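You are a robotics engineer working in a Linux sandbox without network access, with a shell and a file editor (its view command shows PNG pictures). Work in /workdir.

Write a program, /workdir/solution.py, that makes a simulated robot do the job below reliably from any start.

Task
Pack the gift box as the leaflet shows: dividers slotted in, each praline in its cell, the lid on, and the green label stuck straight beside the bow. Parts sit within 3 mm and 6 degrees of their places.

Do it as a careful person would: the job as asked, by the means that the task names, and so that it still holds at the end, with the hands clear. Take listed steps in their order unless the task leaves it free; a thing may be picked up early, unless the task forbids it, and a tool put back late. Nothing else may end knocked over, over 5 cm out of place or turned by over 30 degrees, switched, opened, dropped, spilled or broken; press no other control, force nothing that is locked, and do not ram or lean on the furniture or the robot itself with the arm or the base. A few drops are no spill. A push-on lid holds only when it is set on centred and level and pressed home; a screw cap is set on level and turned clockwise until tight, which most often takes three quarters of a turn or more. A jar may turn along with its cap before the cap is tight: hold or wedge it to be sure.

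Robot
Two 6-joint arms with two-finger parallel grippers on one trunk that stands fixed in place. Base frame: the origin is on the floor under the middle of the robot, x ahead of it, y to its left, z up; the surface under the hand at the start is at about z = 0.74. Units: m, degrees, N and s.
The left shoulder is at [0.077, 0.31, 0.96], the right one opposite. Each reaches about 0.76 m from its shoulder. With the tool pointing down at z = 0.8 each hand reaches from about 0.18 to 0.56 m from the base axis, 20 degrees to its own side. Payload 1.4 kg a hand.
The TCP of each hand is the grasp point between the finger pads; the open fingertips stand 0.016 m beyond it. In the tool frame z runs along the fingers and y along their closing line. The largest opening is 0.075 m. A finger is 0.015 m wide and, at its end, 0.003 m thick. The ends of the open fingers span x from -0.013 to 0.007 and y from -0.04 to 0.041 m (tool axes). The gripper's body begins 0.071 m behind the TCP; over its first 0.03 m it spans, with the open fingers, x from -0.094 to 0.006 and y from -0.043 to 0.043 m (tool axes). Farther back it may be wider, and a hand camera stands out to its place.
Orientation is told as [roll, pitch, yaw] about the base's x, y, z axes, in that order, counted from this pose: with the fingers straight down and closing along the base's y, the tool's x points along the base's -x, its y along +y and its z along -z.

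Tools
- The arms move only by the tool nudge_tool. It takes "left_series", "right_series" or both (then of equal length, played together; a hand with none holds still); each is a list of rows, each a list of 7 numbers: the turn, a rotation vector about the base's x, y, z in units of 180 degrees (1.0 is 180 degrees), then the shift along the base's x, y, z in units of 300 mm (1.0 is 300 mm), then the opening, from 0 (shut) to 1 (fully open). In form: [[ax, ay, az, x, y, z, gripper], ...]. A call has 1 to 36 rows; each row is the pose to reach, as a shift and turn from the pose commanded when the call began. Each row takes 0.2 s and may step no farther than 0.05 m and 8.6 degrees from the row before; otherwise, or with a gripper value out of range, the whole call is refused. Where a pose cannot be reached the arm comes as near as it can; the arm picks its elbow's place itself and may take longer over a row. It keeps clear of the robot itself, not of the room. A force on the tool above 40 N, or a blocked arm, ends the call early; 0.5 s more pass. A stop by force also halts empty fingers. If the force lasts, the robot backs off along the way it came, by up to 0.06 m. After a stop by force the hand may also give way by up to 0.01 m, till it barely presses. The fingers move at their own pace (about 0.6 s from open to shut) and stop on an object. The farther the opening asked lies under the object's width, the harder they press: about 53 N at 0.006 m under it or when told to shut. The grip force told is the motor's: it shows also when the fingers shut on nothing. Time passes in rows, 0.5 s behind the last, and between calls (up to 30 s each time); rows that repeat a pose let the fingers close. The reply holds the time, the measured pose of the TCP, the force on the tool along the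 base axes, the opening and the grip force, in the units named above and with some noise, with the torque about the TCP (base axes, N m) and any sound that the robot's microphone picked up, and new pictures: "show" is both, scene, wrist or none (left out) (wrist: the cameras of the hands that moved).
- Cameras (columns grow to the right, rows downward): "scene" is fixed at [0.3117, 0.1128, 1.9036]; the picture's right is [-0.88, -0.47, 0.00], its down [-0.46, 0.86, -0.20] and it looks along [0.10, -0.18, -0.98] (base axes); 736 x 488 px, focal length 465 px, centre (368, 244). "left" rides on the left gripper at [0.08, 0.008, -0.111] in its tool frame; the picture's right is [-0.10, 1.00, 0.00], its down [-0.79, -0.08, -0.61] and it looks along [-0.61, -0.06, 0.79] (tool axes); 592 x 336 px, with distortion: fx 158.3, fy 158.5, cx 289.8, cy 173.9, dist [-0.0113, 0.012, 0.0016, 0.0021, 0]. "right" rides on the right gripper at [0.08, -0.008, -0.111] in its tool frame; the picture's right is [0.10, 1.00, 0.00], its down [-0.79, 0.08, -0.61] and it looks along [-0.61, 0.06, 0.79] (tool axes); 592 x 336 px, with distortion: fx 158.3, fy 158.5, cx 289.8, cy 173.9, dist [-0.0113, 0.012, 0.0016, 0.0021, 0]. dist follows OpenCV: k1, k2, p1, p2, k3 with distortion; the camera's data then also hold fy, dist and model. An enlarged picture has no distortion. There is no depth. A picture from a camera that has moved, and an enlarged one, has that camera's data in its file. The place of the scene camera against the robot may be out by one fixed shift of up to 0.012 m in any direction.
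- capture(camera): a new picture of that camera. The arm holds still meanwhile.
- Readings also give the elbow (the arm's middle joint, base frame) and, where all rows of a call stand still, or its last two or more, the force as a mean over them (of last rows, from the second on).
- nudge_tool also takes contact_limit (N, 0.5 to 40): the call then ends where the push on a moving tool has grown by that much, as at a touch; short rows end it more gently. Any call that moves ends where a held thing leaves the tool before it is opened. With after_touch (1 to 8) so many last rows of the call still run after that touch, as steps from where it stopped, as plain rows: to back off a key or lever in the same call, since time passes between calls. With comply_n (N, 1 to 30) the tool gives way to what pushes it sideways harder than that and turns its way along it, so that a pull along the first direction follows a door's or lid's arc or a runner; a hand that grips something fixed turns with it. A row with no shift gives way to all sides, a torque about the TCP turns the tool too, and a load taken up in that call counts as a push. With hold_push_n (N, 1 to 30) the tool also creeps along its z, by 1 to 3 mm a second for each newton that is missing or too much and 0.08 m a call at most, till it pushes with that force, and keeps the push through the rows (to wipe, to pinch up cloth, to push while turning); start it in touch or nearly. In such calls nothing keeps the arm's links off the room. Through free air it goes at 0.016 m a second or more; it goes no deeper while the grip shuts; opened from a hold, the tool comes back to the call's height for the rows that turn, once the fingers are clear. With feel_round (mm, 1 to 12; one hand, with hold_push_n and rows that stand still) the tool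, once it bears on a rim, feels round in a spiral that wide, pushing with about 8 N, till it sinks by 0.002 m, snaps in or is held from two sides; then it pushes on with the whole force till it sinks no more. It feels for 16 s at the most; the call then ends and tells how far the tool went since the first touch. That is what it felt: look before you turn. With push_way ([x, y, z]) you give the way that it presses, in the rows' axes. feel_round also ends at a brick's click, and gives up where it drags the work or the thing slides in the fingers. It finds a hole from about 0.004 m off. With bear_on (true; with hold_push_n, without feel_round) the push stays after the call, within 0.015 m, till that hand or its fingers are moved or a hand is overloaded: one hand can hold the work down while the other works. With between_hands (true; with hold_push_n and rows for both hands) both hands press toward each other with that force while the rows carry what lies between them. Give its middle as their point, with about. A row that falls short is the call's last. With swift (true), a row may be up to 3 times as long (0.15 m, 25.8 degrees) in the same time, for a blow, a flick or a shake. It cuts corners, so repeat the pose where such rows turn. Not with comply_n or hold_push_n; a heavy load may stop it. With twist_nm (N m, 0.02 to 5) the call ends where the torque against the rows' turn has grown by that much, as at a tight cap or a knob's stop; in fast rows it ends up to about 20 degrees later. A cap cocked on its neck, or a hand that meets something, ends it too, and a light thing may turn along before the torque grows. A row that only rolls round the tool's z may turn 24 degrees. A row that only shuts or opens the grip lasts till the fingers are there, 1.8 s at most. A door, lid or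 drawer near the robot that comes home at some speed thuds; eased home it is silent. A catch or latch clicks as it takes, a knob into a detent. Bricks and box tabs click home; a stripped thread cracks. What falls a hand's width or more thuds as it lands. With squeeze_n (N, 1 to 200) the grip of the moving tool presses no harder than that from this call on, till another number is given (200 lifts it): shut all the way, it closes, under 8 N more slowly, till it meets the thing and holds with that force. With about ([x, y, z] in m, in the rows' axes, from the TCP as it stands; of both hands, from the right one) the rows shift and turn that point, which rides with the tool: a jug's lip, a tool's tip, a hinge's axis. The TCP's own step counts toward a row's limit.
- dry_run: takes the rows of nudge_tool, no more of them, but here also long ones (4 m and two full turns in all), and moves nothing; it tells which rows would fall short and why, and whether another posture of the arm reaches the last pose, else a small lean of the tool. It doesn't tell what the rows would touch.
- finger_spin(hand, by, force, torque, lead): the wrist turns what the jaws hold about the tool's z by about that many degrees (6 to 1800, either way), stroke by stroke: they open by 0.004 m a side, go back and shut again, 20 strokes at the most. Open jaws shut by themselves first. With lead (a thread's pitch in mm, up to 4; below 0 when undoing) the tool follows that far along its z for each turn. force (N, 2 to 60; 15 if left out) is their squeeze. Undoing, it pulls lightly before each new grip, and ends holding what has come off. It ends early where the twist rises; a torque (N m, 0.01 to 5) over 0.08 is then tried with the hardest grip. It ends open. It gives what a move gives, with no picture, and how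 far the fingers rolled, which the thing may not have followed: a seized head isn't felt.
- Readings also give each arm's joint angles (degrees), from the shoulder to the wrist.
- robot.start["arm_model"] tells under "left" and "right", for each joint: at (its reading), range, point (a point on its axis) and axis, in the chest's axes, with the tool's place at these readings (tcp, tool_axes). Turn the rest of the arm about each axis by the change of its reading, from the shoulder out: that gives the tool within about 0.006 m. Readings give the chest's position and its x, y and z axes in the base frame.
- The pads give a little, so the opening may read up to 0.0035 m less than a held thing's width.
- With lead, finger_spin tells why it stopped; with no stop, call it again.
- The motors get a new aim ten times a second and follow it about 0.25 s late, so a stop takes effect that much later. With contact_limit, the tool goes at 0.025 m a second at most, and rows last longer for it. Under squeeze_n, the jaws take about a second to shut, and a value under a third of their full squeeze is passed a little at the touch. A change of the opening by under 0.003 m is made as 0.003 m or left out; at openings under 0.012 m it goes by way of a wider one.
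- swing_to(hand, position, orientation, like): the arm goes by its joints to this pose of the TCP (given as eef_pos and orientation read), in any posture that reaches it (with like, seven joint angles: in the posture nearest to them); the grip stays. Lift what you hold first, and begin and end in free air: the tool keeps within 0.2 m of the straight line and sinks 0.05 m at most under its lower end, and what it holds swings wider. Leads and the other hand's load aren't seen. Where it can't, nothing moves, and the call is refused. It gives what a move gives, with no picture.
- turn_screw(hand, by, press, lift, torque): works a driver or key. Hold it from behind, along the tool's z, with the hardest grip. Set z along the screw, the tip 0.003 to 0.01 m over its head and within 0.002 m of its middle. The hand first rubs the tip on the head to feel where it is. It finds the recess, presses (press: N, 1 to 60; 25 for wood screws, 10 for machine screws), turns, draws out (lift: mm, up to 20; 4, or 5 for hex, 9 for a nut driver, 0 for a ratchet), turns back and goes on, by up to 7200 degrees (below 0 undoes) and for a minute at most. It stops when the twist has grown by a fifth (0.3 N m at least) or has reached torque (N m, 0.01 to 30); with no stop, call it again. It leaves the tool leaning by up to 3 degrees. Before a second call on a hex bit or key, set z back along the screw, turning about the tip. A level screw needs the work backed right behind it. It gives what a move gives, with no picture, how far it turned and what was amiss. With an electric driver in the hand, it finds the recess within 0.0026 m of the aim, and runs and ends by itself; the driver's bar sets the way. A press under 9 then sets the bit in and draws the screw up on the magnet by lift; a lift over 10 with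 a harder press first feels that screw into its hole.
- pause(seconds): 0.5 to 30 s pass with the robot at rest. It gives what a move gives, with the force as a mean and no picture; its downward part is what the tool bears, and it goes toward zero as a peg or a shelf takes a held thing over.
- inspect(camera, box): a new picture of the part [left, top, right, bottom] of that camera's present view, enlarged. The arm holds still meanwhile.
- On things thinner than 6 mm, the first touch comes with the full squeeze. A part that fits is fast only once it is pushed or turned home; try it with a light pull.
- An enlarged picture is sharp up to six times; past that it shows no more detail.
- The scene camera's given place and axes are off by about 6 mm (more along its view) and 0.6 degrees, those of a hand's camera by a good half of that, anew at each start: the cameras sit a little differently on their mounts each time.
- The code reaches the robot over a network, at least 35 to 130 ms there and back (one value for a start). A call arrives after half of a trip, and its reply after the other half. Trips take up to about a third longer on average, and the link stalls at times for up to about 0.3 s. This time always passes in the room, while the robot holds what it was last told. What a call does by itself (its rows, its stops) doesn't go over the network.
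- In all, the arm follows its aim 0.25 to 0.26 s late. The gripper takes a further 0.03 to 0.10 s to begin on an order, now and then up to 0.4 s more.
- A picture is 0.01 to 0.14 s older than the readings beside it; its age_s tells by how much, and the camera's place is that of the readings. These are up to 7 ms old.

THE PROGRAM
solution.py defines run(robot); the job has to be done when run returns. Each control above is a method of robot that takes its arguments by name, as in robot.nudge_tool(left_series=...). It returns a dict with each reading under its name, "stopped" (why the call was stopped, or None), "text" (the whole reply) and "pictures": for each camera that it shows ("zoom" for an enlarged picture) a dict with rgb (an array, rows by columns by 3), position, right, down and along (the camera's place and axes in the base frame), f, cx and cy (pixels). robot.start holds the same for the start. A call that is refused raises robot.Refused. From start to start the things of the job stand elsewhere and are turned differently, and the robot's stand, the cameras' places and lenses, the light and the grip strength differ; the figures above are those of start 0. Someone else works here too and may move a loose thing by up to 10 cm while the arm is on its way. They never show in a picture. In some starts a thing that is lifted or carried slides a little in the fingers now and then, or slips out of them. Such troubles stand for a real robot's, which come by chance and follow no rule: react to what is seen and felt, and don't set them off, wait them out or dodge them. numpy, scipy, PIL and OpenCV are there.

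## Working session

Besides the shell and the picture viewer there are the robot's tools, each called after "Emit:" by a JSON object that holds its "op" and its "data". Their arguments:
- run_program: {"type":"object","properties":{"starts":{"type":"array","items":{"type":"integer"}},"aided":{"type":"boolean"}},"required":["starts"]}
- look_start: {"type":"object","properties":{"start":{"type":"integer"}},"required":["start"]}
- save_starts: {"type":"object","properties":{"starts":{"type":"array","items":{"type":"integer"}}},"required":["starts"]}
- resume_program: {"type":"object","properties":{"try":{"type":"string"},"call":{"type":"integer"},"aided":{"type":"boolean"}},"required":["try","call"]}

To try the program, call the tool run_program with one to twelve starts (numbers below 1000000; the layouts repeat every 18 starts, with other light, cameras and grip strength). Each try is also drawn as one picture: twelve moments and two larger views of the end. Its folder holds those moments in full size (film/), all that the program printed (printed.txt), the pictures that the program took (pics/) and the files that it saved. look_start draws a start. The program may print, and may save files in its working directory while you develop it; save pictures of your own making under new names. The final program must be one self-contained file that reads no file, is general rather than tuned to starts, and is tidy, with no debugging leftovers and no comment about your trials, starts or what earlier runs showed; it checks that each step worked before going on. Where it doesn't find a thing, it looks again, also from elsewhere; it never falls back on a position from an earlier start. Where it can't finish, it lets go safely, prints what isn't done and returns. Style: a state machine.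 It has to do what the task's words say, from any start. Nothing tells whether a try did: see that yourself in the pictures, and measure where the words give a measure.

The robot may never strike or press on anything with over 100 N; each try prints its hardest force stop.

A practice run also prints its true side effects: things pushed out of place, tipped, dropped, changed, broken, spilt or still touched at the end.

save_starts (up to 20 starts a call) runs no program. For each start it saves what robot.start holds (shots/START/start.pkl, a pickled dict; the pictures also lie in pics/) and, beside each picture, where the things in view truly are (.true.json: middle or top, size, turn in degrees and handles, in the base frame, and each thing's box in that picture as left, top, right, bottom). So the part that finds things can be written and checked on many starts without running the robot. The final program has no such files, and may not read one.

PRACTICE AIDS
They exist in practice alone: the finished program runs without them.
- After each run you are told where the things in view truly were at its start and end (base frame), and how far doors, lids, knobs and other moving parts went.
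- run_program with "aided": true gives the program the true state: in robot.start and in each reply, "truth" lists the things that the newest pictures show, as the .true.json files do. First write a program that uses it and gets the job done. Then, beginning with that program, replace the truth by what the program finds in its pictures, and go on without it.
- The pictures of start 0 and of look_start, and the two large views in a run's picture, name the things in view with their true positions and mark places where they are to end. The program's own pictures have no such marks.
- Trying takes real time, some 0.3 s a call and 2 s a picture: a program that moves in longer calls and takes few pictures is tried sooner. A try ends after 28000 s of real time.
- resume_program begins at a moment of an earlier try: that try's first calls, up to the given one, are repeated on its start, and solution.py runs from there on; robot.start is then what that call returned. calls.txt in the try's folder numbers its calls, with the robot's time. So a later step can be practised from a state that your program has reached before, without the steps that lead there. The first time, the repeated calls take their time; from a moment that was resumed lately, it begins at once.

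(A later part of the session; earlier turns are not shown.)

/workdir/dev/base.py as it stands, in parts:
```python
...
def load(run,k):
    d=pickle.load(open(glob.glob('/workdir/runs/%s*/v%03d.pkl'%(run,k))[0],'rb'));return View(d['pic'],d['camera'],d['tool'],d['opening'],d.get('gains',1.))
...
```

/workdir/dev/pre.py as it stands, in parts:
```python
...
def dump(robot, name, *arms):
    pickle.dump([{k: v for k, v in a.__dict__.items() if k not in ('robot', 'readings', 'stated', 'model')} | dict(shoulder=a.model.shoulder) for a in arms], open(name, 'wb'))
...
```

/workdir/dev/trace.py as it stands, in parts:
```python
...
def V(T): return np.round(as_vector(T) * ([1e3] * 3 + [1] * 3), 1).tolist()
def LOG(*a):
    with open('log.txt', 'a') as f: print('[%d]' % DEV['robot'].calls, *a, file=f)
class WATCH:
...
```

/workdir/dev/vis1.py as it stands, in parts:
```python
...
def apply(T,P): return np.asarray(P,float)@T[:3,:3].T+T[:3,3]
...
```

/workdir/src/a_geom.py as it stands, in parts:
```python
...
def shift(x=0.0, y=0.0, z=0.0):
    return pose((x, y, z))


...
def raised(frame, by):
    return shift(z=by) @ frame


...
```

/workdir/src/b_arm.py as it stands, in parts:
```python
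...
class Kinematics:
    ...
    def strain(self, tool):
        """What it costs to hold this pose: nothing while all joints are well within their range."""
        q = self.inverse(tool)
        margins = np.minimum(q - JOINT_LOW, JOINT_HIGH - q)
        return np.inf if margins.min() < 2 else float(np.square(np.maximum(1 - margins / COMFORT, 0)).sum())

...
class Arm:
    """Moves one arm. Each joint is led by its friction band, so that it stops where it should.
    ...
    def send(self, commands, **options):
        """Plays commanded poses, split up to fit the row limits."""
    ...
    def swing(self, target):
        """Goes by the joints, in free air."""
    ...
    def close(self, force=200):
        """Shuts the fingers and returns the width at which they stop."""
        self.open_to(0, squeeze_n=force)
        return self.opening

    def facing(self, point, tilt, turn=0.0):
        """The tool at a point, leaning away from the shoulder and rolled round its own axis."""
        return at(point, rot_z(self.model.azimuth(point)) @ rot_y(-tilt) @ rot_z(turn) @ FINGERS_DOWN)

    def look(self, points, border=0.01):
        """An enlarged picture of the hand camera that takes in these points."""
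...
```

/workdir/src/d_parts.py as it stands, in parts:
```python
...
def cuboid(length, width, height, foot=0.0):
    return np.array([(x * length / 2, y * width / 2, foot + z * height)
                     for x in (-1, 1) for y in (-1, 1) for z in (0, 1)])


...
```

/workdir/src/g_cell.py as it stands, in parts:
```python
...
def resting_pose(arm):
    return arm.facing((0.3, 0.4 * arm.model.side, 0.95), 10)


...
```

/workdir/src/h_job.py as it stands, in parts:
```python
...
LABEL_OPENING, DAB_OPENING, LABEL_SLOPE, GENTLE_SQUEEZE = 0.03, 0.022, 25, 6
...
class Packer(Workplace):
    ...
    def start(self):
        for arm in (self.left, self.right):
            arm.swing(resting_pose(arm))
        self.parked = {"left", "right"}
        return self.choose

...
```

```bash
cd /workdir; cp solution.py /tmp/sol_before.py; cat build.sh; ./build.sh; cmp solution.py /tmp/sol_before.py && echo SAME; cat dev/trace.py; for d in runs/*; do n=$(ls $d | wc -l); [ $n -gt 0 ] && echo -n "$(basename $d):$n "; done; echo; ls shots | tr '\n' ' '; ls shots/3; ls pics | head -3; du -sh pics shots tmp dev
```

```text
#!/bin/bash
# build.sh [exp.py ...] = dev build ; build.sh final = clean build
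cd /workdir
if [ "$1" = final ]; then cat src/*.py | grep -v '#DEV$' | grep -v '^#MASKS' > solution.py; else cat src/*.py dev/trace.py $@ > solution.py; fi
python3 -m py_compile solution.py && rm -rf __pycache__
SAME


# ---- dev only
import pickle, time, os, io
np.set_printoptions(precision=2, suppress=True, linewidth=200)
VIEWS = []; COUNT = [0]; DEV = {}
def NOTE_VIEW(view, picture, gains):
    view.index = DEV['robot'].calls
    pickle.dump(dict(pic={k: v for k, v in picture.items()}, camera=view.camera, tool=view.tool, opening=view.opening, gains=gains), open('v%03d.pkl' % view.index, 'wb'))
def TRACE(view, points, found, misses, seen):
    im = view.rgb[:, :, ::-1].clip(0,255).astype(np.uint8).copy()
    for q, m in zip(found, misses): im[int(round(q[1])), int(round(q[0]))] = (0, 255, 0) if abs(m) < .9 else (255, 0, 255)
    COUNT[0] += 1; cv2.imwrite('t%03d_%03d.jpg' % (view.index, COUNT[0]), im, [1, 93])
def V(T): return np.round(as_vector(T) * ([1e3] * 3 + [1] * 3), 1).tolist()
def LOG(*a):
    with open('log.txt', 'a') as f: print('[%d]' % DEV['robot'].calls, *a, file=f)
class WATCH:
    def __init__(self, robot): self.inner, self.calls, self.start, self.Refused = robot, 0, robot.start, robot.Refused; DEV['robot'] = self
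    def __getattr__(self, name):
        def call(**k):
            self.calls += 1; r = getattr(self.inner, name)(**k)
            if r.get('stopped'): LOG('STOPPED', r['stopped'])
            if r.get('truth'): DEV['truth'] = r['truth']; pickle.dump(r['truth'], open('truth%03d.pkl' % self.calls, 'wb'))
            for line in r['text'].splitlines():
                if not line.startswith(('time_s', 'left_', 'right_', 'chest', 'left joints allow', 'right joints allow', 'taken')) and name != 'inspect': LOG('TEXT', line[:200])
            return r
        return call
def FIXED():
    d = {k: v for k, v in globals().items() if isinstance(v, (Shape, Divider))}
    d.update({'K%d' % i: v for i, v in enumerate(KINDS)}); d.update({'C%d' % i: v for i, v in enumerate(CELLS)}); d.update({'S%d' % i: v for i, v in enumerate(SHORT_DIVIDERS)})
    d.update({k: v for k, v in globals().items() if isinstance(v, type) and v.__module__ == Shape.__module__}); d['robot'] = DEV['robot']
    return d
def CHECKPOINT(robot, job, state):
    ids = {id(v): k for k, v in FIXED().items()}
    class P(pickle.Pickler):
        def persistent_id(self, o): return ids.get(id(o))
    name = getattr(state, 'func', state).__name__
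    DEV['state'] = name; DEV.setdefault('visits', Counter())[name] += 1
    LOG('STATE', name, job.left.readings.get('time_s'), round(time.time() - DEV.setdefault('t0', time.time())))
    with open('ck%03d.pkl' % robot.calls, 'wb') as f: P(f, 2).dump((job, name, robot.calls))
def RESUME(robot, job, state):
    if not os.path.exists('/workdir/dev/resume.txt') or robot.start.get('time_s') == 0: return job, state
    fixed = FIXED()
    class U(pickle.Unpickler):
        def persistent_load(self, k): return fixed[k]
    path, *name = open('/workdir/dev/resume.txt').read().split()
    old, was, robot.calls = U(open(path, 'rb')).load()
    old.left.readings.update({k: v for k, v in robot.start.items() if k.startswith(('left_', 'right_', 'time'))})
    for k, v in job.__dict__.items(): old.__dict__.setdefault(k, v)
    return old, getattr(old, name[0] if name else was)
def SHOT(arm, points, border=.01): return arm.look(points, border)
def SCENE(job, P, size):
    r = DEV['robot']
    if 'scene' not in DEV: DEV['scene'] = View(r.capture(camera='scene')['pictures']['scene'])
    v = DEV['scene']; u = v.project(P); w = max(30, .65 * size * v.focal / norm(P - v.camera[:3, 3])); u = np.clip(u, [w, w * .663], v.size - [w, w * .663])
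    p = r.inspect(camera='scene', box=[int(x) for x in (u[0] - w, u[1] - w * .663, u[0] + w, u[1] + w * .663)])['pictures']['zoom']
    cv2.imwrite('s%03d.png' % r.calls, p['rgb'][:, :, ::-1])
def FINAL(self):
    SCENE(self, self.known[PACKAGE][:3, 3], .25)
def TRUE(self, cell):
    t = DEV.get('truth')
    if not t: return ''
    box = [x for x in t if x['name'] == 'praline box']
    if not box: return ''
    pts = [x['centre'] for x in t if 'divider' in x['name'] or x['name'] == 'praline box']
    yaw = box[0]['yaw']; yaw += 180 * (abs(wrap(yaw - yaw_of(self.known[BOX]))) > 90)
    if abs(wrap(yaw - yaw_of(self.known[BOX]))) < 1: yaw += np.clip(wrap(yaw_of(self.known[BOX]) - yaw), -.5, .5)
    B = pose(np.mean(pts, 0) if len(pts) == 7 else box[0]['centre'], UP * yaw) @ cell.pose
    for x in t:
        p = apply(inv(B), x['centre'])
        if cell.kind.name in x['name'] and norm(p[:2]) < .02: return 'TRUE', (p[:2] * 1e3).round(1).tolist(), x['tilt'], round(wrap(x['yaw'] - yaw, 90 if cell.kind.flats == 90 else 60))
    return ''
002_start1:1 003_start16:16 004_start15:19 005_start15:36 005_start7:36 006_start8:20 007_start7:5 008_start7:4 009_start4:3 010_start4:38 011_start20:41 011_start25:41 011_start26:41 011_start27:41 011_start30:41 011_start35:41 012_start8:11 013_start8:21 014_start8:50 015_start8:5 016_start8:26 017_start8:11 018_start8:107 019_start8:72 020_start8:68 021_start8:53 022_start21:215 022_start23:212 022_start44:230 023_start8:22 024_start8:40 025_start8:69 026_start8:60 027_start8:181 028_start8:181 029_start13:604 029_start22:441 030_start32:1200 030_start40:1235 031_start38:1052 031_start58:151 032_start41:753 032_start47:1405 032_start56:1177 032_start76:1573 033_start59:133 033_start60:89 033_start63:325 033_start64:612 033_start66:380 033_start68:674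 033_start70:438 033_start74:694 
0 1 10 11 12 13 14 15 16 17 2 3 4 5 6 7 8 9 pics
start.pkl
4.0K	pics
59M	shots
32M	tmp
188K	dev
```

```bash
cd /workdir; find runs -type f \( -name 'v[0-9]*.pkl' -o -name 'ck[0-9]*.pkl' -o -name 'truth[0-9]*.pkl' -o -name 't[0-9]*_*.jpg' \) -delete; rm -f tmp/fit_*.png; find runs -type f | wc -l; du -sh runs
cat > tmp/lg.sh <<'EOF'
#!/bin/bash
# lg.sh RUN_startN from to [exclude-regex]
awk -v a=$2 -v b=$3 -F'[][]' '$2>=a && $2<=b' /workdir/runs/$1/log.txt | grep -v "${4:-  settle\|  ease}" | sed 's/, 0\.0\|, -0\.0//g' | cut -c1-${W:-170}
EOF
chmod +x tmp/lg.sh
cat > tmp/show.py <<'EOF'
import sys, pickle, glob, numpy as np, cv2
o = dict(cols=3, scale=.85, gain=1.0); ims = []
for a in sys.argv[1:]:
    if '=' in a: k, v = a.split('='); o[k] = float(v); continue
    run, ks = a.split(':')
    for k in ks.split(','):
        d = '/workdir/runs/' + run
        if k[0] == 's': im = cv2.imread('%s/s%03d.png' % (d, int(k[1:])))
        else: im = pickle.load(open('%s/v%03d.pkl' % (d, int(k)), 'rb'))['pic']['rgb'][:, :, ::-1]
        im = cv2.resize((im * o['gain']).clip(0, 255).astype(np.uint8), (int(592 * o['scale']), int(336 * o['scale'])), interpolation=cv2.INTER_AREA)
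        cv2.putText(im, run[-3:] + ':' + k, (4, 16), 0, .55, (0, 255, 255), 2); ims.append(im)
c = int(o['cols']); ims += [ims[0] * 0] * (-len(ims) % c)
cv2.imwrite('/workdir/tmp/a.png', np.vstack([np.hstack(ims[i:i + c]) for i in range(0, len(ims), c)]))
EOF
python - <<'EOF'
p='/workdir/dev/trace.py'; s=open(p).read()
s=s.replace("DEV['truth'] = r['truth']; pickle.dump(r['truth'], open('truth%03d.pkl' % self.calls, 'wb'))","DEV['truth'] = r['truth']; pickle.dump((self.calls, r['truth']), open('truth.pkl', 'ab'))")
open(p,'w').write(s)
EOF
grep -n "TRACE\|NOTE_VIEW" src/*.py; ./build.sh; mkdir -p keep; cp solution.py keep/dev_1650.py
grep -n "label" -i src/d_parts.py src/f_room.py | head -40
```

```text
434
206M	runs
src/c_vision.py:37:        NOTE_VIEW(self, picture, gains)  #DEV
src/c_vision.py:176:    TRACE(view, points, found, misses, seen)  #DEV
src/d_parts.py:8:LABEL_LENGTH, LABEL_WIDTH, DISPENSER_HEIGHT = 0.06, 0.05, 0.076
src/d_parts.py:85:def label_edges(eye):
src/d_parts.py:86:    return [(outline(LABEL.corners, eye, 0.001), "label", "not label")]
src/d_parts.py:89:def label_front_edges(_eye):
src/d_parts.py:90:    """The label's far edge and the sides next to it, in a frame on that edge."""
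src/d_parts.py:91:    half = LABEL_WIDTH / 2
src/d_parts.py:93:    return [(np.vstack(rows + [edge((0, -half, 0), (0, half, 0), (-1, 0, 0), 0.001)]), "label", "not label")]
src/d_parts.py:103:LABEL = Shape("label", (LABEL_LENGTH, LABEL_WIDTH, 0), label_edges, (0.05, [
src/d_parts.py:104:    ("label", DISPENSER_HEIGHT, 1.0, band(LABEL_LENGTH, LABEL_WIDTH, 0.008)),
src/d_parts.py:105:    ("label", DISPENSER_HEIGHT, -0.5, band(LABEL_LENGTH + 0.02, LABEL_WIDTH + 0.02, 0.008)),
src/d_parts.py:106:    ("label", DISPENSER_HEIGHT, -0.3, within(0.012, 0.02, 0.013))]))
src/d_parts.py:169:LABEL_PLACE, LABEL_FRONT = pose((0.0748, 0, PACKAGE.size[2] + 0.0013), UP * 90), shift(LABEL_LENGTH / 2)
src/d_parts.py:211:        rings = (self.colour, 0.008, 0.75), (self.colour, 0.004, 0.25), (self.colour, 0.02, -1.3), ("label", 0.02, -1.0)
src/f_room.py:90:def label_grip(pitch, yaw):
src/f_room.py:91:    """The tool on the label's free end. Sloping fingers shove the label ahead as they shut, so they bite deeper."""
src/f_room.py:93:    return shift(0.012 + 0.004 * np.sin(np.radians(pitch)) - LABEL_LENGTH / 2) @ lean
```

Emit:
{"op": "run_program", "data": {"starts": [525,543,561,579], "aided": true}}

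```text
start 525: the program ran to its end; ended at 1512 s after 734 calls; force stops 0; side effects: none; picture: runs/064_start525/film.png
truly, at the start (base frame, m): praline box middle [0.392, -0.178, 0.756], turned -106.0 degrees; long divider middle [0.469, -0.505, 0.752], turned -114.0 degrees; short divider middle [0.433, -0.38, 0.752], turned -24.0 degrees; short divider middle [0.413, -0.425, 0.752], turned -24.0 degrees; short divider middle [0.393, -0.471, 0.752], turned -24.0 degrees; short divider middle [0.373, -0.517, 0.752], turned -24.0 degrees; short divider middle [0.352, -0.563, 0.752], turned -24.0 degrees; dark dome praline middle [0.488, 0.115, 0.756], turned 54.0 degrees; dark dome praline middle [0.478, 0.056, 0.756], turned -87.0 degrees; white nut praline middle [0.602, 0.215, 0.754], turned -90.0 degrees; white nut praline middle [0.665, 0.145, 0.749], turned -52.0 degrees; square milk praline middle [0.488, 0.216, 0.755], turned -90.0 degrees; square milk praline middle [0.488, 0.159, 0.755], turned -90.0 degrees; pink fluted praline middle [0.545, 0.102, 0.756], turned -90.0 degrees; pink fluted praline middle [0.57, 0.031, 0.756], turned -173.0 degrees; green pistachio praline middle [0.64, 0.085, 0.753], turned 68.0 degrees
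truly, at the end (base frame, m): praline box middle [0.359, -0.156, 0.756], turned 149.0 degrees; long divider middle [0.359, -0.156, 0.753], turned 149.0 degrees; short divider middle [0.425, -0.197, 0.753], turned 59.0 degrees; short divider middle [0.392, -0.177, 0.753], turned 59.0 degrees; short divider middle [0.358, -0.156, 0.753], turned 59.0 degrees; short divider middle [0.325, -0.136, 0.753], turned 59.0 degrees; short divider middle [0.292, -0.115, 0.752], turned 59.0 degrees; dark dome praline middle [0.432, -0.223, 0.756], turned 39.0 degrees; dark dome praline middle [0.285, -0.089, 0.755], turned -103.0 degrees; white nut praline middle [0.398, -0.202, 0.754], turned -120.0 degrees; white nut praline middle [0.317, -0.109, 0.753], turned -84.0 degrees; square milk praline middle [0.352, -0.129, 0.755], turned 149.0 degrees; square milk praline middle [0.366, -0.183, 0.755], turned 149.0 degrees; pink fluted praline middle [0.332, -0.162, 0.755], turned -105.0 degrees; pink fluted praline middle [0.386, -0.149, 0.756], turned 171.0 degrees; green pistachio praline middle [0.3, -0.144, 0.755], turned 29.0 degrees
The gift box is packed.

start 543: the program ran to its end; ended at 1465 s after 719 calls; force stops 0; side effects: none; picture: runs/064_start543/film.png
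truly, at the start (base frame, m): praline box middle [0.392, -0.178, 0.756], turned -106.0 degrees; long divider middle [0.469, -0.505, 0.752], turned -114.0 degrees; short divider middle [0.433, -0.38, 0.752], turned -24.0 degrees; short divider middle [0.413, -0.425, 0.752], turned -24.0 degrees; short divider middle [0.393, -0.471, 0.752], turned -24.0 degrees; short divider middle [0.373, -0.517, 0.752], turned -24.0 degrees; short divider middle [0.352, -0.563, 0.752], turned -24.0 degrees; dark dome praline middle [0.488, 0.115, 0.756], turned 54.0 degrees; dark dome praline middle [0.478, 0.056, 0.756], turned -87.0 degrees; white nut praline middle [0.602, 0.215, 0.754], turned -90.0 degrees; white nut praline middle [0.665, 0.145, 0.749], turned -52.0 degrees; square milk praline middle [0.488, 0.216, 0.755], turned -90.0 degrees; square milk praline middle [0.488, 0.159, 0.755], turned -90.0 degrees; pink fluted praline middle [0.545, 0.102, 0.756], turned -90.0 degrees; pink fluted praline middle [0.57, 0.031, 0.756], turned -173.0 degrees; green pistachio praline middle [0.64, 0.085, 0.753], turned 68.0 degrees
truly, at the end (base frame, m): praline box middle [0.359, -0.158, 0.756], turned 149.0 degrees; long divider middle [0.359, -0.158, 0.753], turned 149.0 degrees; short divider middle [0.427, -0.199, 0.753], turned 59.0 degrees; short divider middle [0.393, -0.178, 0.753], turned 59.0 degrees; short divider middle [0.359, -0.158, 0.753], turned 59.0 degrees; short divider middle [0.326, -0.138, 0.753], turned 59.0 degrees; short divider middle [0.292, -0.118, 0.752], turned 59.0 degrees; dark dome praline middle [0.286, -0.093, 0.755], turned 38.0 degrees; dark dome praline middle [0.431, -0.224, 0.756], turned -93.0 degrees; white nut praline middle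 [0.399, -0.204, 0.754], turned -119.0 degrees; white nut praline middle [0.319, -0.112, 0.754], turned -83.0 degrees; square milk praline middle [0.352, -0.132, 0.755], turned 149.0 degrees; square milk praline middle [0.366, -0.187, 0.755], turned -31.0 degrees; pink fluted praline middle [0.332, -0.165, 0.755], turned -106.0 degrees; pink fluted praline middle [0.386, -0.15, 0.756], turned 172.0 degrees; green pistachio praline middle [0.298, -0.146, 0.755], turned 30.0 degrees
The gift box is packed.

start 561: the program ran to its end; ended at 1580 s after 771 calls; force stops 0; side effects: none; picture: runs/064_start561/film.png
truly, at the start (base frame, m): praline box middle [0.392, -0.178, 0.756], turned -106.0 degrees; long divider middle [0.469, -0.505, 0.752], turned -114.0 degrees; short divider middle [0.433, -0.38, 0.752], turned -24.0 degrees; short divider middle [0.413, -0.425, 0.752], turned -24.0 degrees; short divider middle [0.393, -0.471, 0.752], turned -24.0 degrees; short divider middle [0.373, -0.517, 0.752], turned -24.0 degrees; short divider middle [0.352, -0.563, 0.752], turned -24.0 degrees; dark dome praline middle [0.488, 0.115, 0.756], turned 54.0 degrees; dark dome praline middle [0.478, 0.056, 0.756], turned -87.0 degrees; white nut praline middle [0.602, 0.215, 0.754], turned -90.0 degrees; white nut praline middle [0.665, 0.145, 0.749], turned -52.0 degrees; square milk praline middle [0.488, 0.216, 0.755], turned -90.0 degrees; square milk praline middle [0.488, 0.159, 0.755], turned -90.0 degrees; pink fluted praline middle [0.545, 0.102, 0.756], turned -90.0 degrees; pink fluted praline middle [0.57, 0.031, 0.756], turned -173.0 degrees; green pistachio praline middle [0.64, 0.085, 0.753], turned 68.0 degrees
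truly, at the end (base frame, m): praline box middle [0.368, -0.158, 0.756], turned 150.0 degrees; long divider middle [0.368, -0.158, 0.753], turned 150.0 degrees; short divider middle [0.436, -0.197, 0.753], turned 61.0 degrees; short divider middle [0.402, -0.178, 0.753], turned 60.0 degrees; short divider middle [0.368, -0.158, 0.753], turned 60.0 degrees; short divider middle [0.334, -0.138, 0.753], turned 60.0 degrees; short divider middle [0.301, -0.119, 0.752], turned 60.0 degrees; dark dome praline middle [0.442, -0.222, 0.756], turned 40.0 degrees; dark dome praline middle [0.293, -0.094, 0.755], turned -102.0 degrees; white nut praline middle [0.408, -0.203, 0.754], turned -113.0 degrees; white nut praline middle [0.328, -0.113, 0.754], turned -83.0 degrees; square milk praline middle [0.361, -0.131, 0.755], turned 151.0 degrees; square milk praline middle [0.376, -0.184, 0.755], turned 150.0 degrees; pink fluted praline middle [0.342, -0.165, 0.755], turned -105.0 degrees; pink fluted praline middle [0.396, -0.151, 0.756], turned 172.0 degrees; green pistachio praline middle [0.307, -0.146, 0.755], turned 31.0 degrees
The gift box is packed.

start 579: the program ran to its end; ended at 1433 s after 698 calls; force stops 0; side effects: none; picture: runs/064_start579/film.png
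truly, at the start (base frame, m): praline box middle [0.392, -0.178, 0.756], turned -106.0 degrees; long divider middle [0.469, -0.505, 0.752], turned -114.0 degrees; short divider middle [0.433, -0.38, 0.752], turned -24.0 degrees; short divider middle [0.413, -0.425, 0.752], turned -24.0 degrees; short divider middle [0.393, -0.471, 0.752], turned -24.0 degrees; short divider middle [0.373, -0.517, 0.752], turned -24.0 degrees; short divider middle [0.352, -0.563, 0.752], turned -24.0 degrees; dark dome praline middle [0.488, 0.115, 0.756], turned 54.0 degrees; dark dome praline middle [0.478, 0.056, 0.756], turned -87.0 degrees; white nut praline middle [0.602, 0.215, 0.754], turned -90.0 degrees; white nut praline middle [0.665, 0.145, 0.749], turned -52.0 degrees; square milk praline middle [0.488, 0.216, 0.755], turned -90.0 degrees; square milk praline middle [0.488, 0.159, 0.755], turned -90.0 degrees; pink fluted praline middle [0.545, 0.102, 0.756], turned -90.0 degrees; pink fluted praline middle [0.57, 0.031, 0.756], turned -173.0 degrees; green pistachio praline middle [0.64, 0.085, 0.753], turned 68.0 degrees
truly, at the end (base frame, m): praline box middle [0.361, -0.159, 0.756], turned 148.0 degrees; long divider middle [0.361, -0.159, 0.753], turned 148.0 degrees; short divider middle [0.428, -0.2, 0.753], turned 58.0 degrees; short divider middle [0.394, -0.18, 0.753], turned 58.0 degrees; short divider middle [0.361, -0.158, 0.753], turned 58.0 degrees; short divider middle [0.328, -0.138, 0.753], turned 58.0 degrees; short divider middle [0.295, -0.116, 0.752], turned 58.0 degrees; dark dome praline middle [0.433, -0.226, 0.756], turned 36.0 degrees; dark dome praline middle [0.289, -0.089, 0.755], turned -106.0 degrees; white nut praline middle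 [0.4, -0.206, 0.754], turned -121.0 degrees; white nut praline middle [0.322, -0.111, 0.754], turned -84.0 degrees; square milk praline middle [0.355, -0.131, 0.755], turned 148.0 degrees; square milk praline middle [0.366, -0.184, 0.755], turned 148.0 degrees; pink fluted praline middle [0.333, -0.164, 0.755], turned -106.0 degrees; pink fluted praline middle [0.388, -0.152, 0.756], turned 170.0 degrees; green pistachio praline middle [0.301, -0.146, 0.755], turned 28.0 degrees
The gift box is packed.
```

```bash
cd /workdir; for s in 525 543 561 579; do echo == $s; grep -n "take_label\|^.....label \|pinched\|SETB\|final\|in hand" runs/064_start$s/log.txt | cut -c1-140; done; ls runs/064_start525 | grep -v "^[vt][0-9]\|^ck" | head; ls runs/064_start525 | wc -l
cat > solution.py <<'EOF'
import cv2
def run(robot):
    print(robot.start.get("text", "")[:1500])
    p = robot.capture(camera="scene")["pictures"]["scene"]
    cv2.imwrite("peek_scene.png", p["rgb"][:, :, ::-1])
    p = robot.capture(camera="left")["pictures"]["left"]
    cv2.imwrite("peek_left.png", p["rgb"][:, :, ::-1])
EOF
```

```text
== 525
217:[244] in hand 0.75 [0.3, 0.2, 0.5, -0.6, 0.0, -0.3]
260:[282] in hand 0.80 [0.2, -1.2, 0.1, -1.2, 0.0, 0.0]
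301:[318] in hand 0.85 [0.3, -0.6, 0.4, 0.6, 0.0, 0.0]
331:[343] in hand 0.95 [0.5, -0.6, 0.0, 0.1, 0.0, 0.0]
369:[376] in hand 0.87 [0.5, 0.4, 0.3, 1.0, -0.0, -0.0]
407:[409] in hand 0.59 [0.4, -0.2, 0.0, -0.4, 0.0, -1.0]
445:[442] in hand 0.55 [0.3, -0.2, 0.2, 1.4, 0.0, -0.0]
460:[456] SETBACK the square milk praline is not where it was
487:[484] in hand 0.69 [-0.0, -0.6, 0.4, -0.7, -0.0, -0.4]
524:[516] in hand 0.71 [0.4, -0.3, -0.3, 0.6, 0.0, 0.0]
560:[547] in hand 0.96 [0.5, -0.6, 0.0, 0.3, 0.0, 0.0]
599:[582] in hand 0.87 [0.6, 0.4, 0.1, 1.9, 0.0, -0.0]
634:[612] in hand 0.77 [0.3, -0.8, -0.5, 1.8, 0.0, -0.5]
664:[640] lid in hand 0.89 [-0.2, 0.1, 0.2, -0.0, 0.0, 0.1]
674:[651] STATE take_label 1363.6 1101
683:[665] pinched 0.0005 [-0.8, 0.2, 0.9]
687:[670] label in hand 0.90 [2.9, 0.1, -0.2, 0.4, 1.1, -2.8]
699:[680] label in hand 0.90 [-0.5, -0.1, -0.1, -0.3, 0.2, -0.0]
705:[683] label in hand 0.89 [-0.2, -0.0, -0.3, 0.2, 0.0, -0.0]
763:[731] final 0.99 [-0.7, 0.9, -0.2, -0.1, -0.2, 0.2]
== 543
222:[248] in hand 0.89 [0.7, -0.5, 0.0, -0.7, 0.0, 0.0]
261:[282] in hand 0.66 [0.6, -0.1, 0.1, 0.0, 0.0, 0.0]
295:[311] in hand 0.82 [0.4, -0.0, 0.6, -1.6, 0.0, -1.5]
327:[338] in hand 0.94 [0.5, -0.6, 0.0, -0.0, 0.0, 0.0]
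362:[368] in hand 0.95 [0.2, 0.7, 0.2, 1.4, -0.1, -0.0]
414:[413] in hand 0.95 [0.7, -0.8, -0.2, -1.5, 0.1, -0.6]
446:[440] in hand 0.81 [0.6, -0.2, -0.0, 0.6, 0.0, -0.0]
480:[469] in hand 0.67 [0.2, 0.6, 0.3, -0.8, 0.0, -1.0]
516:[500] in hand 0.92 [0.7, -0.9, -0.4, -0.3, 0.0, 0.0]
554:[533] in hand 0.96 [0.4, -0.5, 0.0, 0.1, 0.0, -0.0]
592:[567] in hand 0.94 [0.4, 0.5, 0.3, 1.9, -0.0, -0.0]
627:[597] in hand 0.68 [0.3, -1.2, -0.1, 0.6, 0.0, -1.7]
655:[622] lid in hand 0.87 [-0.3, 0.1, -0.1, -0.2, -0.0, -0.1]
665:[632] STATE take_label 1315.2 1061
673:[645] pinched 0.0003 [-1.2, -0.3, 0.3]
677:[650] label in hand 0.85 [1.0, 4.8, -0.0, 0.5, 1.8, -1.4]
686:[656] label in hand 0.88 [-0.5, -0.0, -0.2, -0.1, -0.1, 0.0]
694:[661] label in hand 0.87 [-0.5, 0.3, -0.2, 0.3, 0.2, 0.1]
763:[716] final 0.99 [0.1, 0.4, 0.3, -0.2, -0.1, 0.2]
== 561
25:[33] SETBACK stopped in row 5 (right hand): the held thing left the tool; the commanded pose is now the measured one
239:[265] in hand 0.83 [0.1, -0.0, 0.5, -1.5, 0.0, -0.8]
275:[296] in hand 0.95 [-0.5, -0.4, -0.1, -0.9, -0.0, 0.0]
313:[329] in hand 0.80 [0.1, 0.2, 0.1, -1.4, -0.0, 0.0]
351:[362] in hand 0.99 [-0.2, -0.4, -0.0, 0.3, -0.0, 0.0]
388:[394] in hand 0.96 [-0.2, 0.2, 0.3, 1.9, -0.1, -0.0]
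426:[427] in hand 0.56 [-0.3, -0.6, -0.2, -1.2, 0.0, -0.9]
464:[460] in hand 0.71 [-0.0, -1.0, -0.5, -0.9, -0.0, 0.0]
500:[491] in hand 0.78 [-0.4, -0.2, -0.1, -0.5, -0.0, -0.6]
538:[524] in hand 0.63 [-0.4, -0.2, -0.1, -0.0, -0.0, 0.0]
575:[556] in hand 1.00 [-0.1, -0.1, -0.1, 0.3, -0.0, 0.0]
630:[605] in hand 0.93 [-0.3, -0.2, 0.0, 1.4, -0.2, -0.0]
669:[639] in hand 0.90 [0.0, -2.2, -0.8, -1.9, -0.0, -0.4]
692:[659] lid in hand 0.86 [1.3, -0.8, 0.5, -0.1, 0.0, -0.1]
702:[670] STATE take_label 1409.3 1148
711:[684] pinched 0.0004 [0.3, 0.6, -0.6]
715:[689] label in hand 0.86 [-2.3, 6.0, -0.1, 0.5, 1.3, -1.3]
725:[696] label in hand 0.87 [-0.3, 0.2, -0.3, 0.1, 0.2, -0.0]
737:[705] label in hand 0.87 [-0.1, -0.5, -0.1, -0.1, 0.1, 0.0]
816:[768] final 0.99 [1.4, -1.0, -0.1, -0.2, -0.1, 1.9]
== 579
219:[248] in hand 0.84 [0.4, 0.2, 0.3, -1.3, 0.0, -0.8]
252:[276] in hand 0.89 [0.2, -0.3, -0.0, 0.6, 0.0, -0.0]
285:[304] in hand 0.84 [0.3, -0.1, 0.4, -0.4, 0.0, 0.0]
321:[335] in hand 1.00 [0.1, -0.1, 0.0, 0.1, 0.0, 0.0]
356:[365] in hand 0.93 [0.4, -0.1, 0.5, 1.6, -0.0, -0.0]
391:[395] in hand 0.82 [0.4, -1.1, -0.4, -1.4, 0.0, -0.6]
424:[423] in hand 0.52 [0.1, 0.2, -0.2, -1.1, 0.0, -0.0]
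462:[456] in hand 0.48 [0.0, 0.0, -0.3, -0.4, 0.0, -0.0]
496:[487] in hand 0.95 [0.2, -0.1, 0.2, -1.2, 0.0, -0.7]
533:[519] in hand 0.99 [0.2, -0.5, -0.0, 0.2, 0.0, -0.0]
571:[554] in hand 0.89 [0.5, 0.5, 0.0, 2.1, -0.0, -0.0]
609:[587] in hand 0.39 [0.2, -0.9, -0.0, -1.7, 0.0, -0.5]
634:[609] lid in hand 0.88 [0.0, -1.2, 0.5, -0.2, 0.1, -0.1]
644:[619] STATE take_label 1297.5 1055
651:[631] pinched 0.0003 [1.0, 0.5, 0.4]
655:[636] label in hand 0.88 [1.3, 5.5, -0.4, 0.4, 1.4, -0.9]
665:[643] label in hand 0.88 [-0.6, 0.2, 0.1, -0.1, 0.0, 0.0]
675:[650] label in hand 0.88 [-0.4, 0.2, -0.5, 0.1, 0.2, 0.1]
683:[655] label in hand 0.88 [-0.8, 0.9, 0.6, 0.1, -0.1, 0.1]
733:[695] final 0.96 [1.2, 0.1, -0.1, -0.2, -0.1, 0.2]
calls.txt
film
film.png
log.txt
pics
printed.txt
s733.png
solution.py
truth.pkl
1028
```

Emit:
{"op": "resume_program", "data": {"try": "063_start525", "call": 760, "aided": true}}

```text
start 525: the program ran to its end; ended at 1758 s after 2 calls; force stops 1, the hardest at 40 N; side effects: none; picture: runs/065_start525/film.png
truly, at the start (base frame, m): praline box middle [0.392, -0.178, 0.756], turned -106.0 degrees; long divider middle [0.469, -0.505, 0.752], turned -114.0 degrees; short divider middle [0.433, -0.38, 0.752], turned -24.0 degrees; short divider middle [0.413, -0.425, 0.752], turned -24.0 degrees; short divider middle [0.393, -0.471, 0.752], turned -24.0 degrees; short divider middle [0.373, -0.517, 0.752], turned -24.0 degrees; short divider middle [0.352, -0.563, 0.752], turned -24.0 degrees; dark dome praline middle [0.488, 0.115, 0.756], turned 54.0 degrees; dark dome praline middle [0.478, 0.056, 0.756], turned -87.0 degrees; white nut praline middle [0.602, 0.215, 0.754], turned -90.0 degrees; white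 nut praline middle [0.665, 0.145, 0.749], turned -52.0 degrees; square milk praline middle [0.488, 0.216, 0.755], turned -90.0 degrees; square milk praline middle [0.488, 0.159, 0.755], turned -90.0 degrees; pink fluted praline middle [0.545, 0.102, 0.756], turned -90.0 degrees; pink fluted praline middle [0.57, 0.031, 0.756], turned -173.0 degrees; green pistachio praline middle [0.64, 0.085, 0.753], turned 68.0 degrees
truly, at the end (base frame, m): praline box middle [0.36, -0.159, 0.756], turned 150.0 degrees; long divider middle [0.36, -0.159, 0.753], turned 150.0 degrees; short divider middle [0.428, -0.199, 0.753], turned 60.0 degrees; short divider middle [0.393, -0.179, 0.753], turned 59.0 degrees; short divider middle [0.36, -0.159, 0.753], turned 60.0 degrees; short divider middle [0.326, -0.139, 0.753], turned 59.0 degrees; short divider middle [0.292, -0.12, 0.752], turned 59.0 degrees; dark dome praline middle [0.434, -0.226, 0.756], turned 38.0 degrees; dark dome praline middle [0.286, -0.094, 0.755], turned -102.0 degrees; white nut praline middle [0.4, -0.204, 0.754], turned -120.0 degrees; white nut praline middle [0.319, -0.113, 0.754], turned -83.0 degrees; square milk praline middle [0.353, -0.132, 0.755], turned 150.0 degrees; square milk praline middle [0.367, -0.186, 0.755], turned 150.0 degrees; pink fluted praline middle [0.333, -0.166, 0.755], turned -105.0 degrees; pink fluted praline middle [0.387, -0.151, 0.756], turned 171.0 degrees; green pistachio praline middle [0.3, -0.147, 0.755], turned 30.0 degrees
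1.83 times; it has an f, cx and cy of its own
```

```bash
cd /workdir; cp solution.py dev/peek.py; ./build.sh; ls runs/065_start525; ls runs/065_start525/film; ls runs/065_start525/pics | wc -l; wc -l runs/065_start525/calls.txt; grep -n -i "stop" runs/065_start525/calls.txt | head -5; sed -n 615,660p runs/065_start525/calls.txt | cut -c1-110
```

```text
calls.txt
film
film.png
peek_left.png
peek_scene.png
pics
printed.txt
solution.py
00_0s.png
01_58s.png
02_110s.png
03_203s.png
04_282s.png
05_445s.png
06_621s.png
07_900s.png
08_1058s.png
09_1304s.png
10_1524s.png
11_1758s.png
6
762 runs/065_start525/calls.txt
615 1391.3 s nudge_tool
616 1391.4 s inspect
617 1391.6 s inspect
618 1393.4 s nudge_tool
619 1394.8 s nudge_tool
620 1396.2 s nudge_tool
621 1399.4 s nudge_tool
622 1400.8 s nudge_tool
623 1402.3 s nudge_tool
624 1403.7 s nudge_tool
625 1404.7 s nudge_tool
626 1407.1 s nudge_tool
627 1410.4 s nudge_tool
628 1410.5 s inspect
629 1410.7 s inspect
630 1414.9 s nudge_tool
631 1415.0 s inspect
632 1423.1 s nudge_tool
633 1423.2 s inspect
634 1424.8 s nudge_tool
635 1426.8 s nudge_tool
636 1428.2 s nudge_tool
637 1430.0 s nudge_tool
638 1431.5 s nudge_tool
639 1432.9 s nudge_tool
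640 1435.3 s nudge_tool
641 1439.7 s nudge_tool
642 1439.8 s inspect
643 1441.8 s inspect
644 1444.5 s nudge_tool
645 1445.9 s nudge_tool
646 1447.5 s nudge_tool
647 1448.9 s nudge_tool
648 1452.3 s nudge_tool
649 1456.7 s nudge_tool
650 1459.8 s nudge_tool
651 1461.1 s nudge_tool
652 1462.2 s nudge_tool
653 1465.0 s nudge_tool
654 1465.1 s inspect
655 1470.5 s nudge_tool
656 1473.1 s nudge_tool
657 1473.2 s inspect
658 1483.0 s nudge_tool
659 1483.1 s inspect
660 1488.2 s nudge_tool
```

View /workdir/runs/065_start525/peek_scene.png

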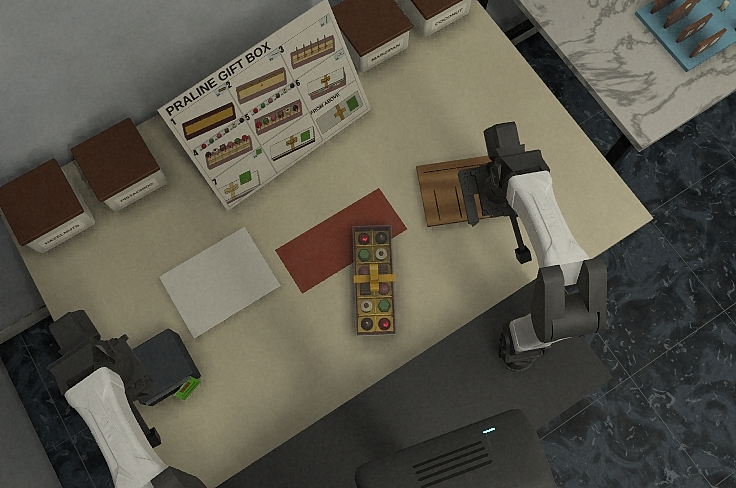

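```bash
cd /workdir; sed -n 660,700p runs/065_start525/calls.txt | cut -c1-110 | paste - - - ; tmp/lg.sh 064_start525 651 670 XXX; ls runs/065_start525/pics
```

```text
660 1488.2 s nudge_tool	661 1488.3 s inspect	662 1490.8 s nudge_tool
663 1492.2 s nudge_tool	664 1494.4 s nudge_tool	665 1495.3 s nudge_tool
666 1496.1 s swing_to	667 1497.5 s nudge_tool	668 1498.9 s nudge_tool
669 1499.7 s swing_to	670 1501.6 s nudge_tool	671 1502.4 s swing_to
672 1503.8 s nudge_tool	673 1505.4 s nudge_tool	674 1506.2 s swing_to
675 1511.9 s nudge_tool	676 1515.9 s nudge_tool	677 1516.0 s inspect
678 1516.2 s inspect	679 1517.7 s nudge_tool	680 1519.0 s nudge_tool
681 1519.9 s swing_to	682 1521.3 s nudge_tool	683 1522.3 s nudge_tool
684 1523.7 s nudge_tool	685 1524.5 s swing_to	686 1528.5 s nudge_tool
687 1532.7 s nudge_tool	688 1532.8 s inspect	689 1541.7 s nudge_tool
690 1541.8 s inspect	691 1551.0 s nudge_tool	692 1551.1 s inspect
693 1559.4 s nudge_tool	694 1559.5 s inspect	695 1566.1 s swing_to
696 1567.5 s nudge_tool	697 1568.9 s nudge_tool	698 1569.7 s swing_to
699 1573.0 s nudge_tool	700 1573.1 s inspect	
[651] measure closed box 0.74 [354.1, -159.8, 740.8, 0.5, -0.3, 149.7]
[651] ribbon 0.99 [-0.2, 1.5, 1.3, -0.1, -0.1, 0.1]
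[651] STATE choose 1363.6 1101
[651] STATE take_label 1363.6 1101
[654] recognise label 0.86 0.98 [373.8, 323.6, 817.8, 0.1, 1.9, -0.7]
[656] measure label 0.99 [373.5, 322.9, 816.0, 0.6, 0.8, -0.5]
[658] label 0.94 [-3.0, -2.4, 0.4, 0.1, 0.8, 0.1] 32 -10
[659]   settle [-2.35 -1.91 -0.47] [-0.08  0.39  0.15]
[660]   settle [-1.25 -0.33 -0.32] [ 0.05 -0.55  0.11]
[661]   settle [-1.25 -0.33 -0.32] [ 0.05 -0.55  0.11]
[662]   settle [-1.36 -0.13 -0.32] [ 0.14 -0.57  0.11]
[663]   settle [-0.62  0.    0.62] [ 0.38 -0.92  0.13]
[665] pinched 0.0005 [-0.8, 0.2, 0.9]
[666] STATE aim_label 1397.3 1128
[669] measure closed box 0.71 [354.6, -160.0, 739.9, 0.8, -0.3, 149.6]
[669] ribbon 0.96 [0.6, 0.9]
[670] label in hand 0.90 [2.9, 0.1, -0.2, 0.4, 1.1, -2.8]
[670] off [1.5, -1.5, 29.0, 0.5, 26.6, -3.0]
[670]   settle [ -0.46   3.1  -20.68] [-1.44  0.65  3.05]
822_zoom.json
822_zoom.png
823_scene.json
823_scene.png
824_left.json
824_left.png
```

View /workdir/runs/065_start525/peek_left.png

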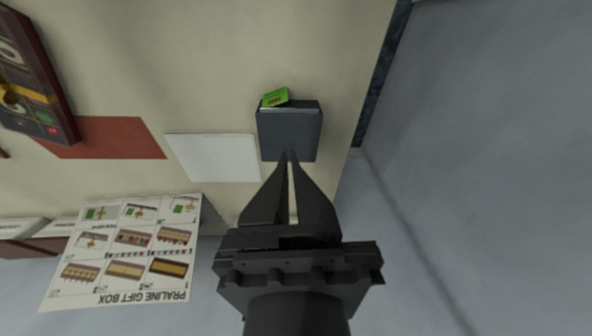

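```bash
cd /workdir; sed -n 84,104p src/f_room.py; sed -n 82,95p src/b_arm.py
cat > dev/exp_peek.py <<'EOF'
def run(robot):
    robot = WATCH(robot)
    r = dict(robot.start); left, right = Arm(robot, r, "left"), Arm(robot, r, "right")
    def say(w): LOG(w, V(left.reading), left.opening, r["left_ft_force"], r["left_torque"], r["left_finger_force"])
    say("begin")
    tip = apply(left.reading, (0, 0, 0.012))
    def shots():
        right.look(tip + cuboid(0.04, 0.04, 0.02), 0.01); left.look(tip + cuboid(0.04, 0.04, 0.0), 0.01)
    eye = right.facing(tip, 70) @ shift(0.035, 0, -0.16)
    while np.isinf(right.model.strain(eye)): eye = eye @ shift(z=-0.01)
    LOG("eye", V(eye))
    right.swing(raised(resting_pose(right), 0.0)); right.swing(eye)
    shots()
    for force in (GENTLE_SQUEEZE, 200):
        try: left.close(force)
        except Setback as e: LOG("SETBACK", e)
        say("closed %d" % force); shots()
    for k in range(3):
        try: left.send([raised(left.command, 0.003 * (j + 1)) for j in range(3)])
        except Setback as e: LOG("SETBACK", e)
        say("raised"); shots()
EOF
./build.sh dev/exp_peek.py
```

```text
def plate_grip(along, depth, tilt, turn):
    """The tool on an upright plate that runs along x, with the fingers' lowest corner at this height."""
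    lean = rot_z(turn) @ rot_y(-tilt) @ FINGERS_DOWN @ shift(z=-FINGERTIP)
    return shift(along, 0, depth + 0.006 * abs(np.sin(np.radians(tilt)))) @ lean


def label_grip(pitch, yaw):
    """The tool on the label's free end. Sloping fingers shove the label ahead as they shut, so they bite deeper."""
    lean = rot_z(yaw) @ rot_y(pitch - 90) @ rot_z(90) @ FINGERS_DOWN @ shift(z=-FINGERTIP)
    return shift(0.012 + 0.004 * np.sin(np.radians(pitch)) - LABEL_LENGTH / 2) @ lean


def round_grip(direction, tilt, height):
    """The tool round an upright axis, with the fingers' lowest corner at this height."""
    lean = rot_z(direction) @ rot_y(-tilt) @ FINGERS_DOWN @ shift(z=0.004 - FINGERTIP)
    return shift(z=height - apply(lean, [(0.006, 0, FINGERTIP), (-0.005, 0, FINGERTIP)])[:, 2].min()) @ lean


def hook_grip(direction, tilt, roll, beyond):
    """The shut fingers, lying flat, with their tips this far beyond a praline's axis and just under its top."""
    return rot_z(direction) @ shift(beyond, 0, 0.016) @ rot_y(-tilt) @ rot_z(roll) @ FINGERS_DOWN @ shift(z=-FINGERTIP)
    """Moves one arm. Each joint is led by its friction band, so that it stops where it should.

    Poses and joint angles are the readings corrected by the joints' calibrated offsets.
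    """

    def __init__(self, robot, readings, name):
        self.robot, self.readings, self.name = robot, readings, name
        self.stated = self.model = Kinematics(1 if name == "left" else -1)
        self.offsets, self.calibrated = np.zeros(6), False
        if "pictures" not in readings or name not in readings["pictures"]: return  #DEV
        self.command = self.reading
        self.lens = readings["pictures"][name]
        self.stated_mount = self.mount = inv(self.reading) @ stated_camera(self.lens)
        self.gains = np.ones(3)
```

Emit:
{"op": "resume_program", "data": {"try": "063_start525", "call": 663, "aided": false}}

```text
start 525: the program crashed; ended at 1495 s after 2 calls; force stops 0; side effects: none; picture: runs/066_start525/film.png
truly, at the start (base frame, m): praline box middle [0.392, -0.178, 0.756], turned -106.0 degrees; long divider middle [0.469, -0.505, 0.752], turned -114.0 degrees; short divider middle [0.433, -0.38, 0.752], turned -24.0 degrees; short divider middle [0.413, -0.425, 0.752], turned -24.0 degrees; short divider middle [0.393, -0.471, 0.752], turned -24.0 degrees; short divider middle [0.373, -0.517, 0.752], turned -24.0 degrees; short divider middle [0.352, -0.563, 0.752], turned -24.0 degrees; dark dome praline middle [0.488, 0.115, 0.756], turned 54.0 degrees; dark dome praline middle [0.478, 0.056, 0.756], turned -87.0 degrees; white nut praline middle [0.602, 0.215, 0.754], turned -90.0 degrees; white nut praline middle [0.665, 0.145, 0.749], turned -52.0 degrees; square milk praline middle [0.488, 0.216, 0.755], turned -90.0 degrees; square milk praline middle [0.488, 0.159, 0.755], turned -90.0 degrees; pink fluted praline middle [0.545, 0.102, 0.756], turned -90.0 degrees; pink fluted praline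 middle [0.57, 0.031, 0.756], turned -173.0 degrees; green pistachio praline middle [0.64, 0.085, 0.753], turned 68.0 degrees
truly, at the end (base frame, m): praline box middle [0.36, -0.159, 0.756], turned 150.0 degrees; long divider middle [0.36, -0.159, 0.753], turned 150.0 degrees; short divider middle [0.428, -0.199, 0.753], turned 60.0 degrees; short divider middle [0.393, -0.179, 0.753], turned 59.0 degrees; short divider middle [0.36, -0.159, 0.753], turned 60.0 degrees; short divider middle [0.326, -0.139, 0.753], turned 59.0 degrees; short divider middle [0.292, -0.12, 0.752], turned 59.0 degrees; dark dome praline middle [0.434, -0.226, 0.756], turned 38.0 degrees; dark dome praline middle [0.286, -0.094, 0.755], turned -102.0 degrees; white nut praline middle [0.4, -0.204, 0.754], turned -120.0 degrees; white nut praline middle [0.319, -0.113, 0.754], turned -83.0 degrees; square milk praline middle [0.353, -0.132, 0.755], turned 150.0 degrees; square milk praline middle [0.367, -0.186, 0.755], turned 150.0 degrees; pink fluted praline middle [0.333, -0.166, 0.755], turned -105.0 degrees; pink fluted praline middle [0.387, -0.151, 0.756], turned 171.0 degrees; green pistachio praline middle [0.3, -0.147, 0.755], turned 30.0 degrees
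Traceback (most recent call last):
  File "solution.py", line 2352, in run
    shots()
    ~~~~~^^
  File "solution.py", line 2347, in shots
    right.look(tip + cuboid(0.04, 0.04, 0.02), 0.01); left.look(tip + cuboid(0.04, 0.04, 0.0), 0.01)
    ~~~~~~~~~~^^^^^^^^^^^^^^^^^^^^^^^^^^^^^^^^^^^^^^
  File "solution.py", line 347, in look
    seen = apply(inv(self.pose @ self.mount), points).reshape(-1, 3)
                                 ^^^^^^^^^^
AttributeError: 'Arm' object has no attribute 'mount'
```

```bash
cd /workdir; python - <<'EOF'
p='dev/exp_peek.py'; s=open(p).read()
s=s.replace('r = dict(robot.start); ','r = dict(robot.start); r["pictures"] = {n: robot.capture(camera=n)["pictures"][n] for n in ("left", "right")}; ')
open(p,'w').write(s)
EOF
./build.sh dev/exp_peek.py
```

```text
(no output)
```

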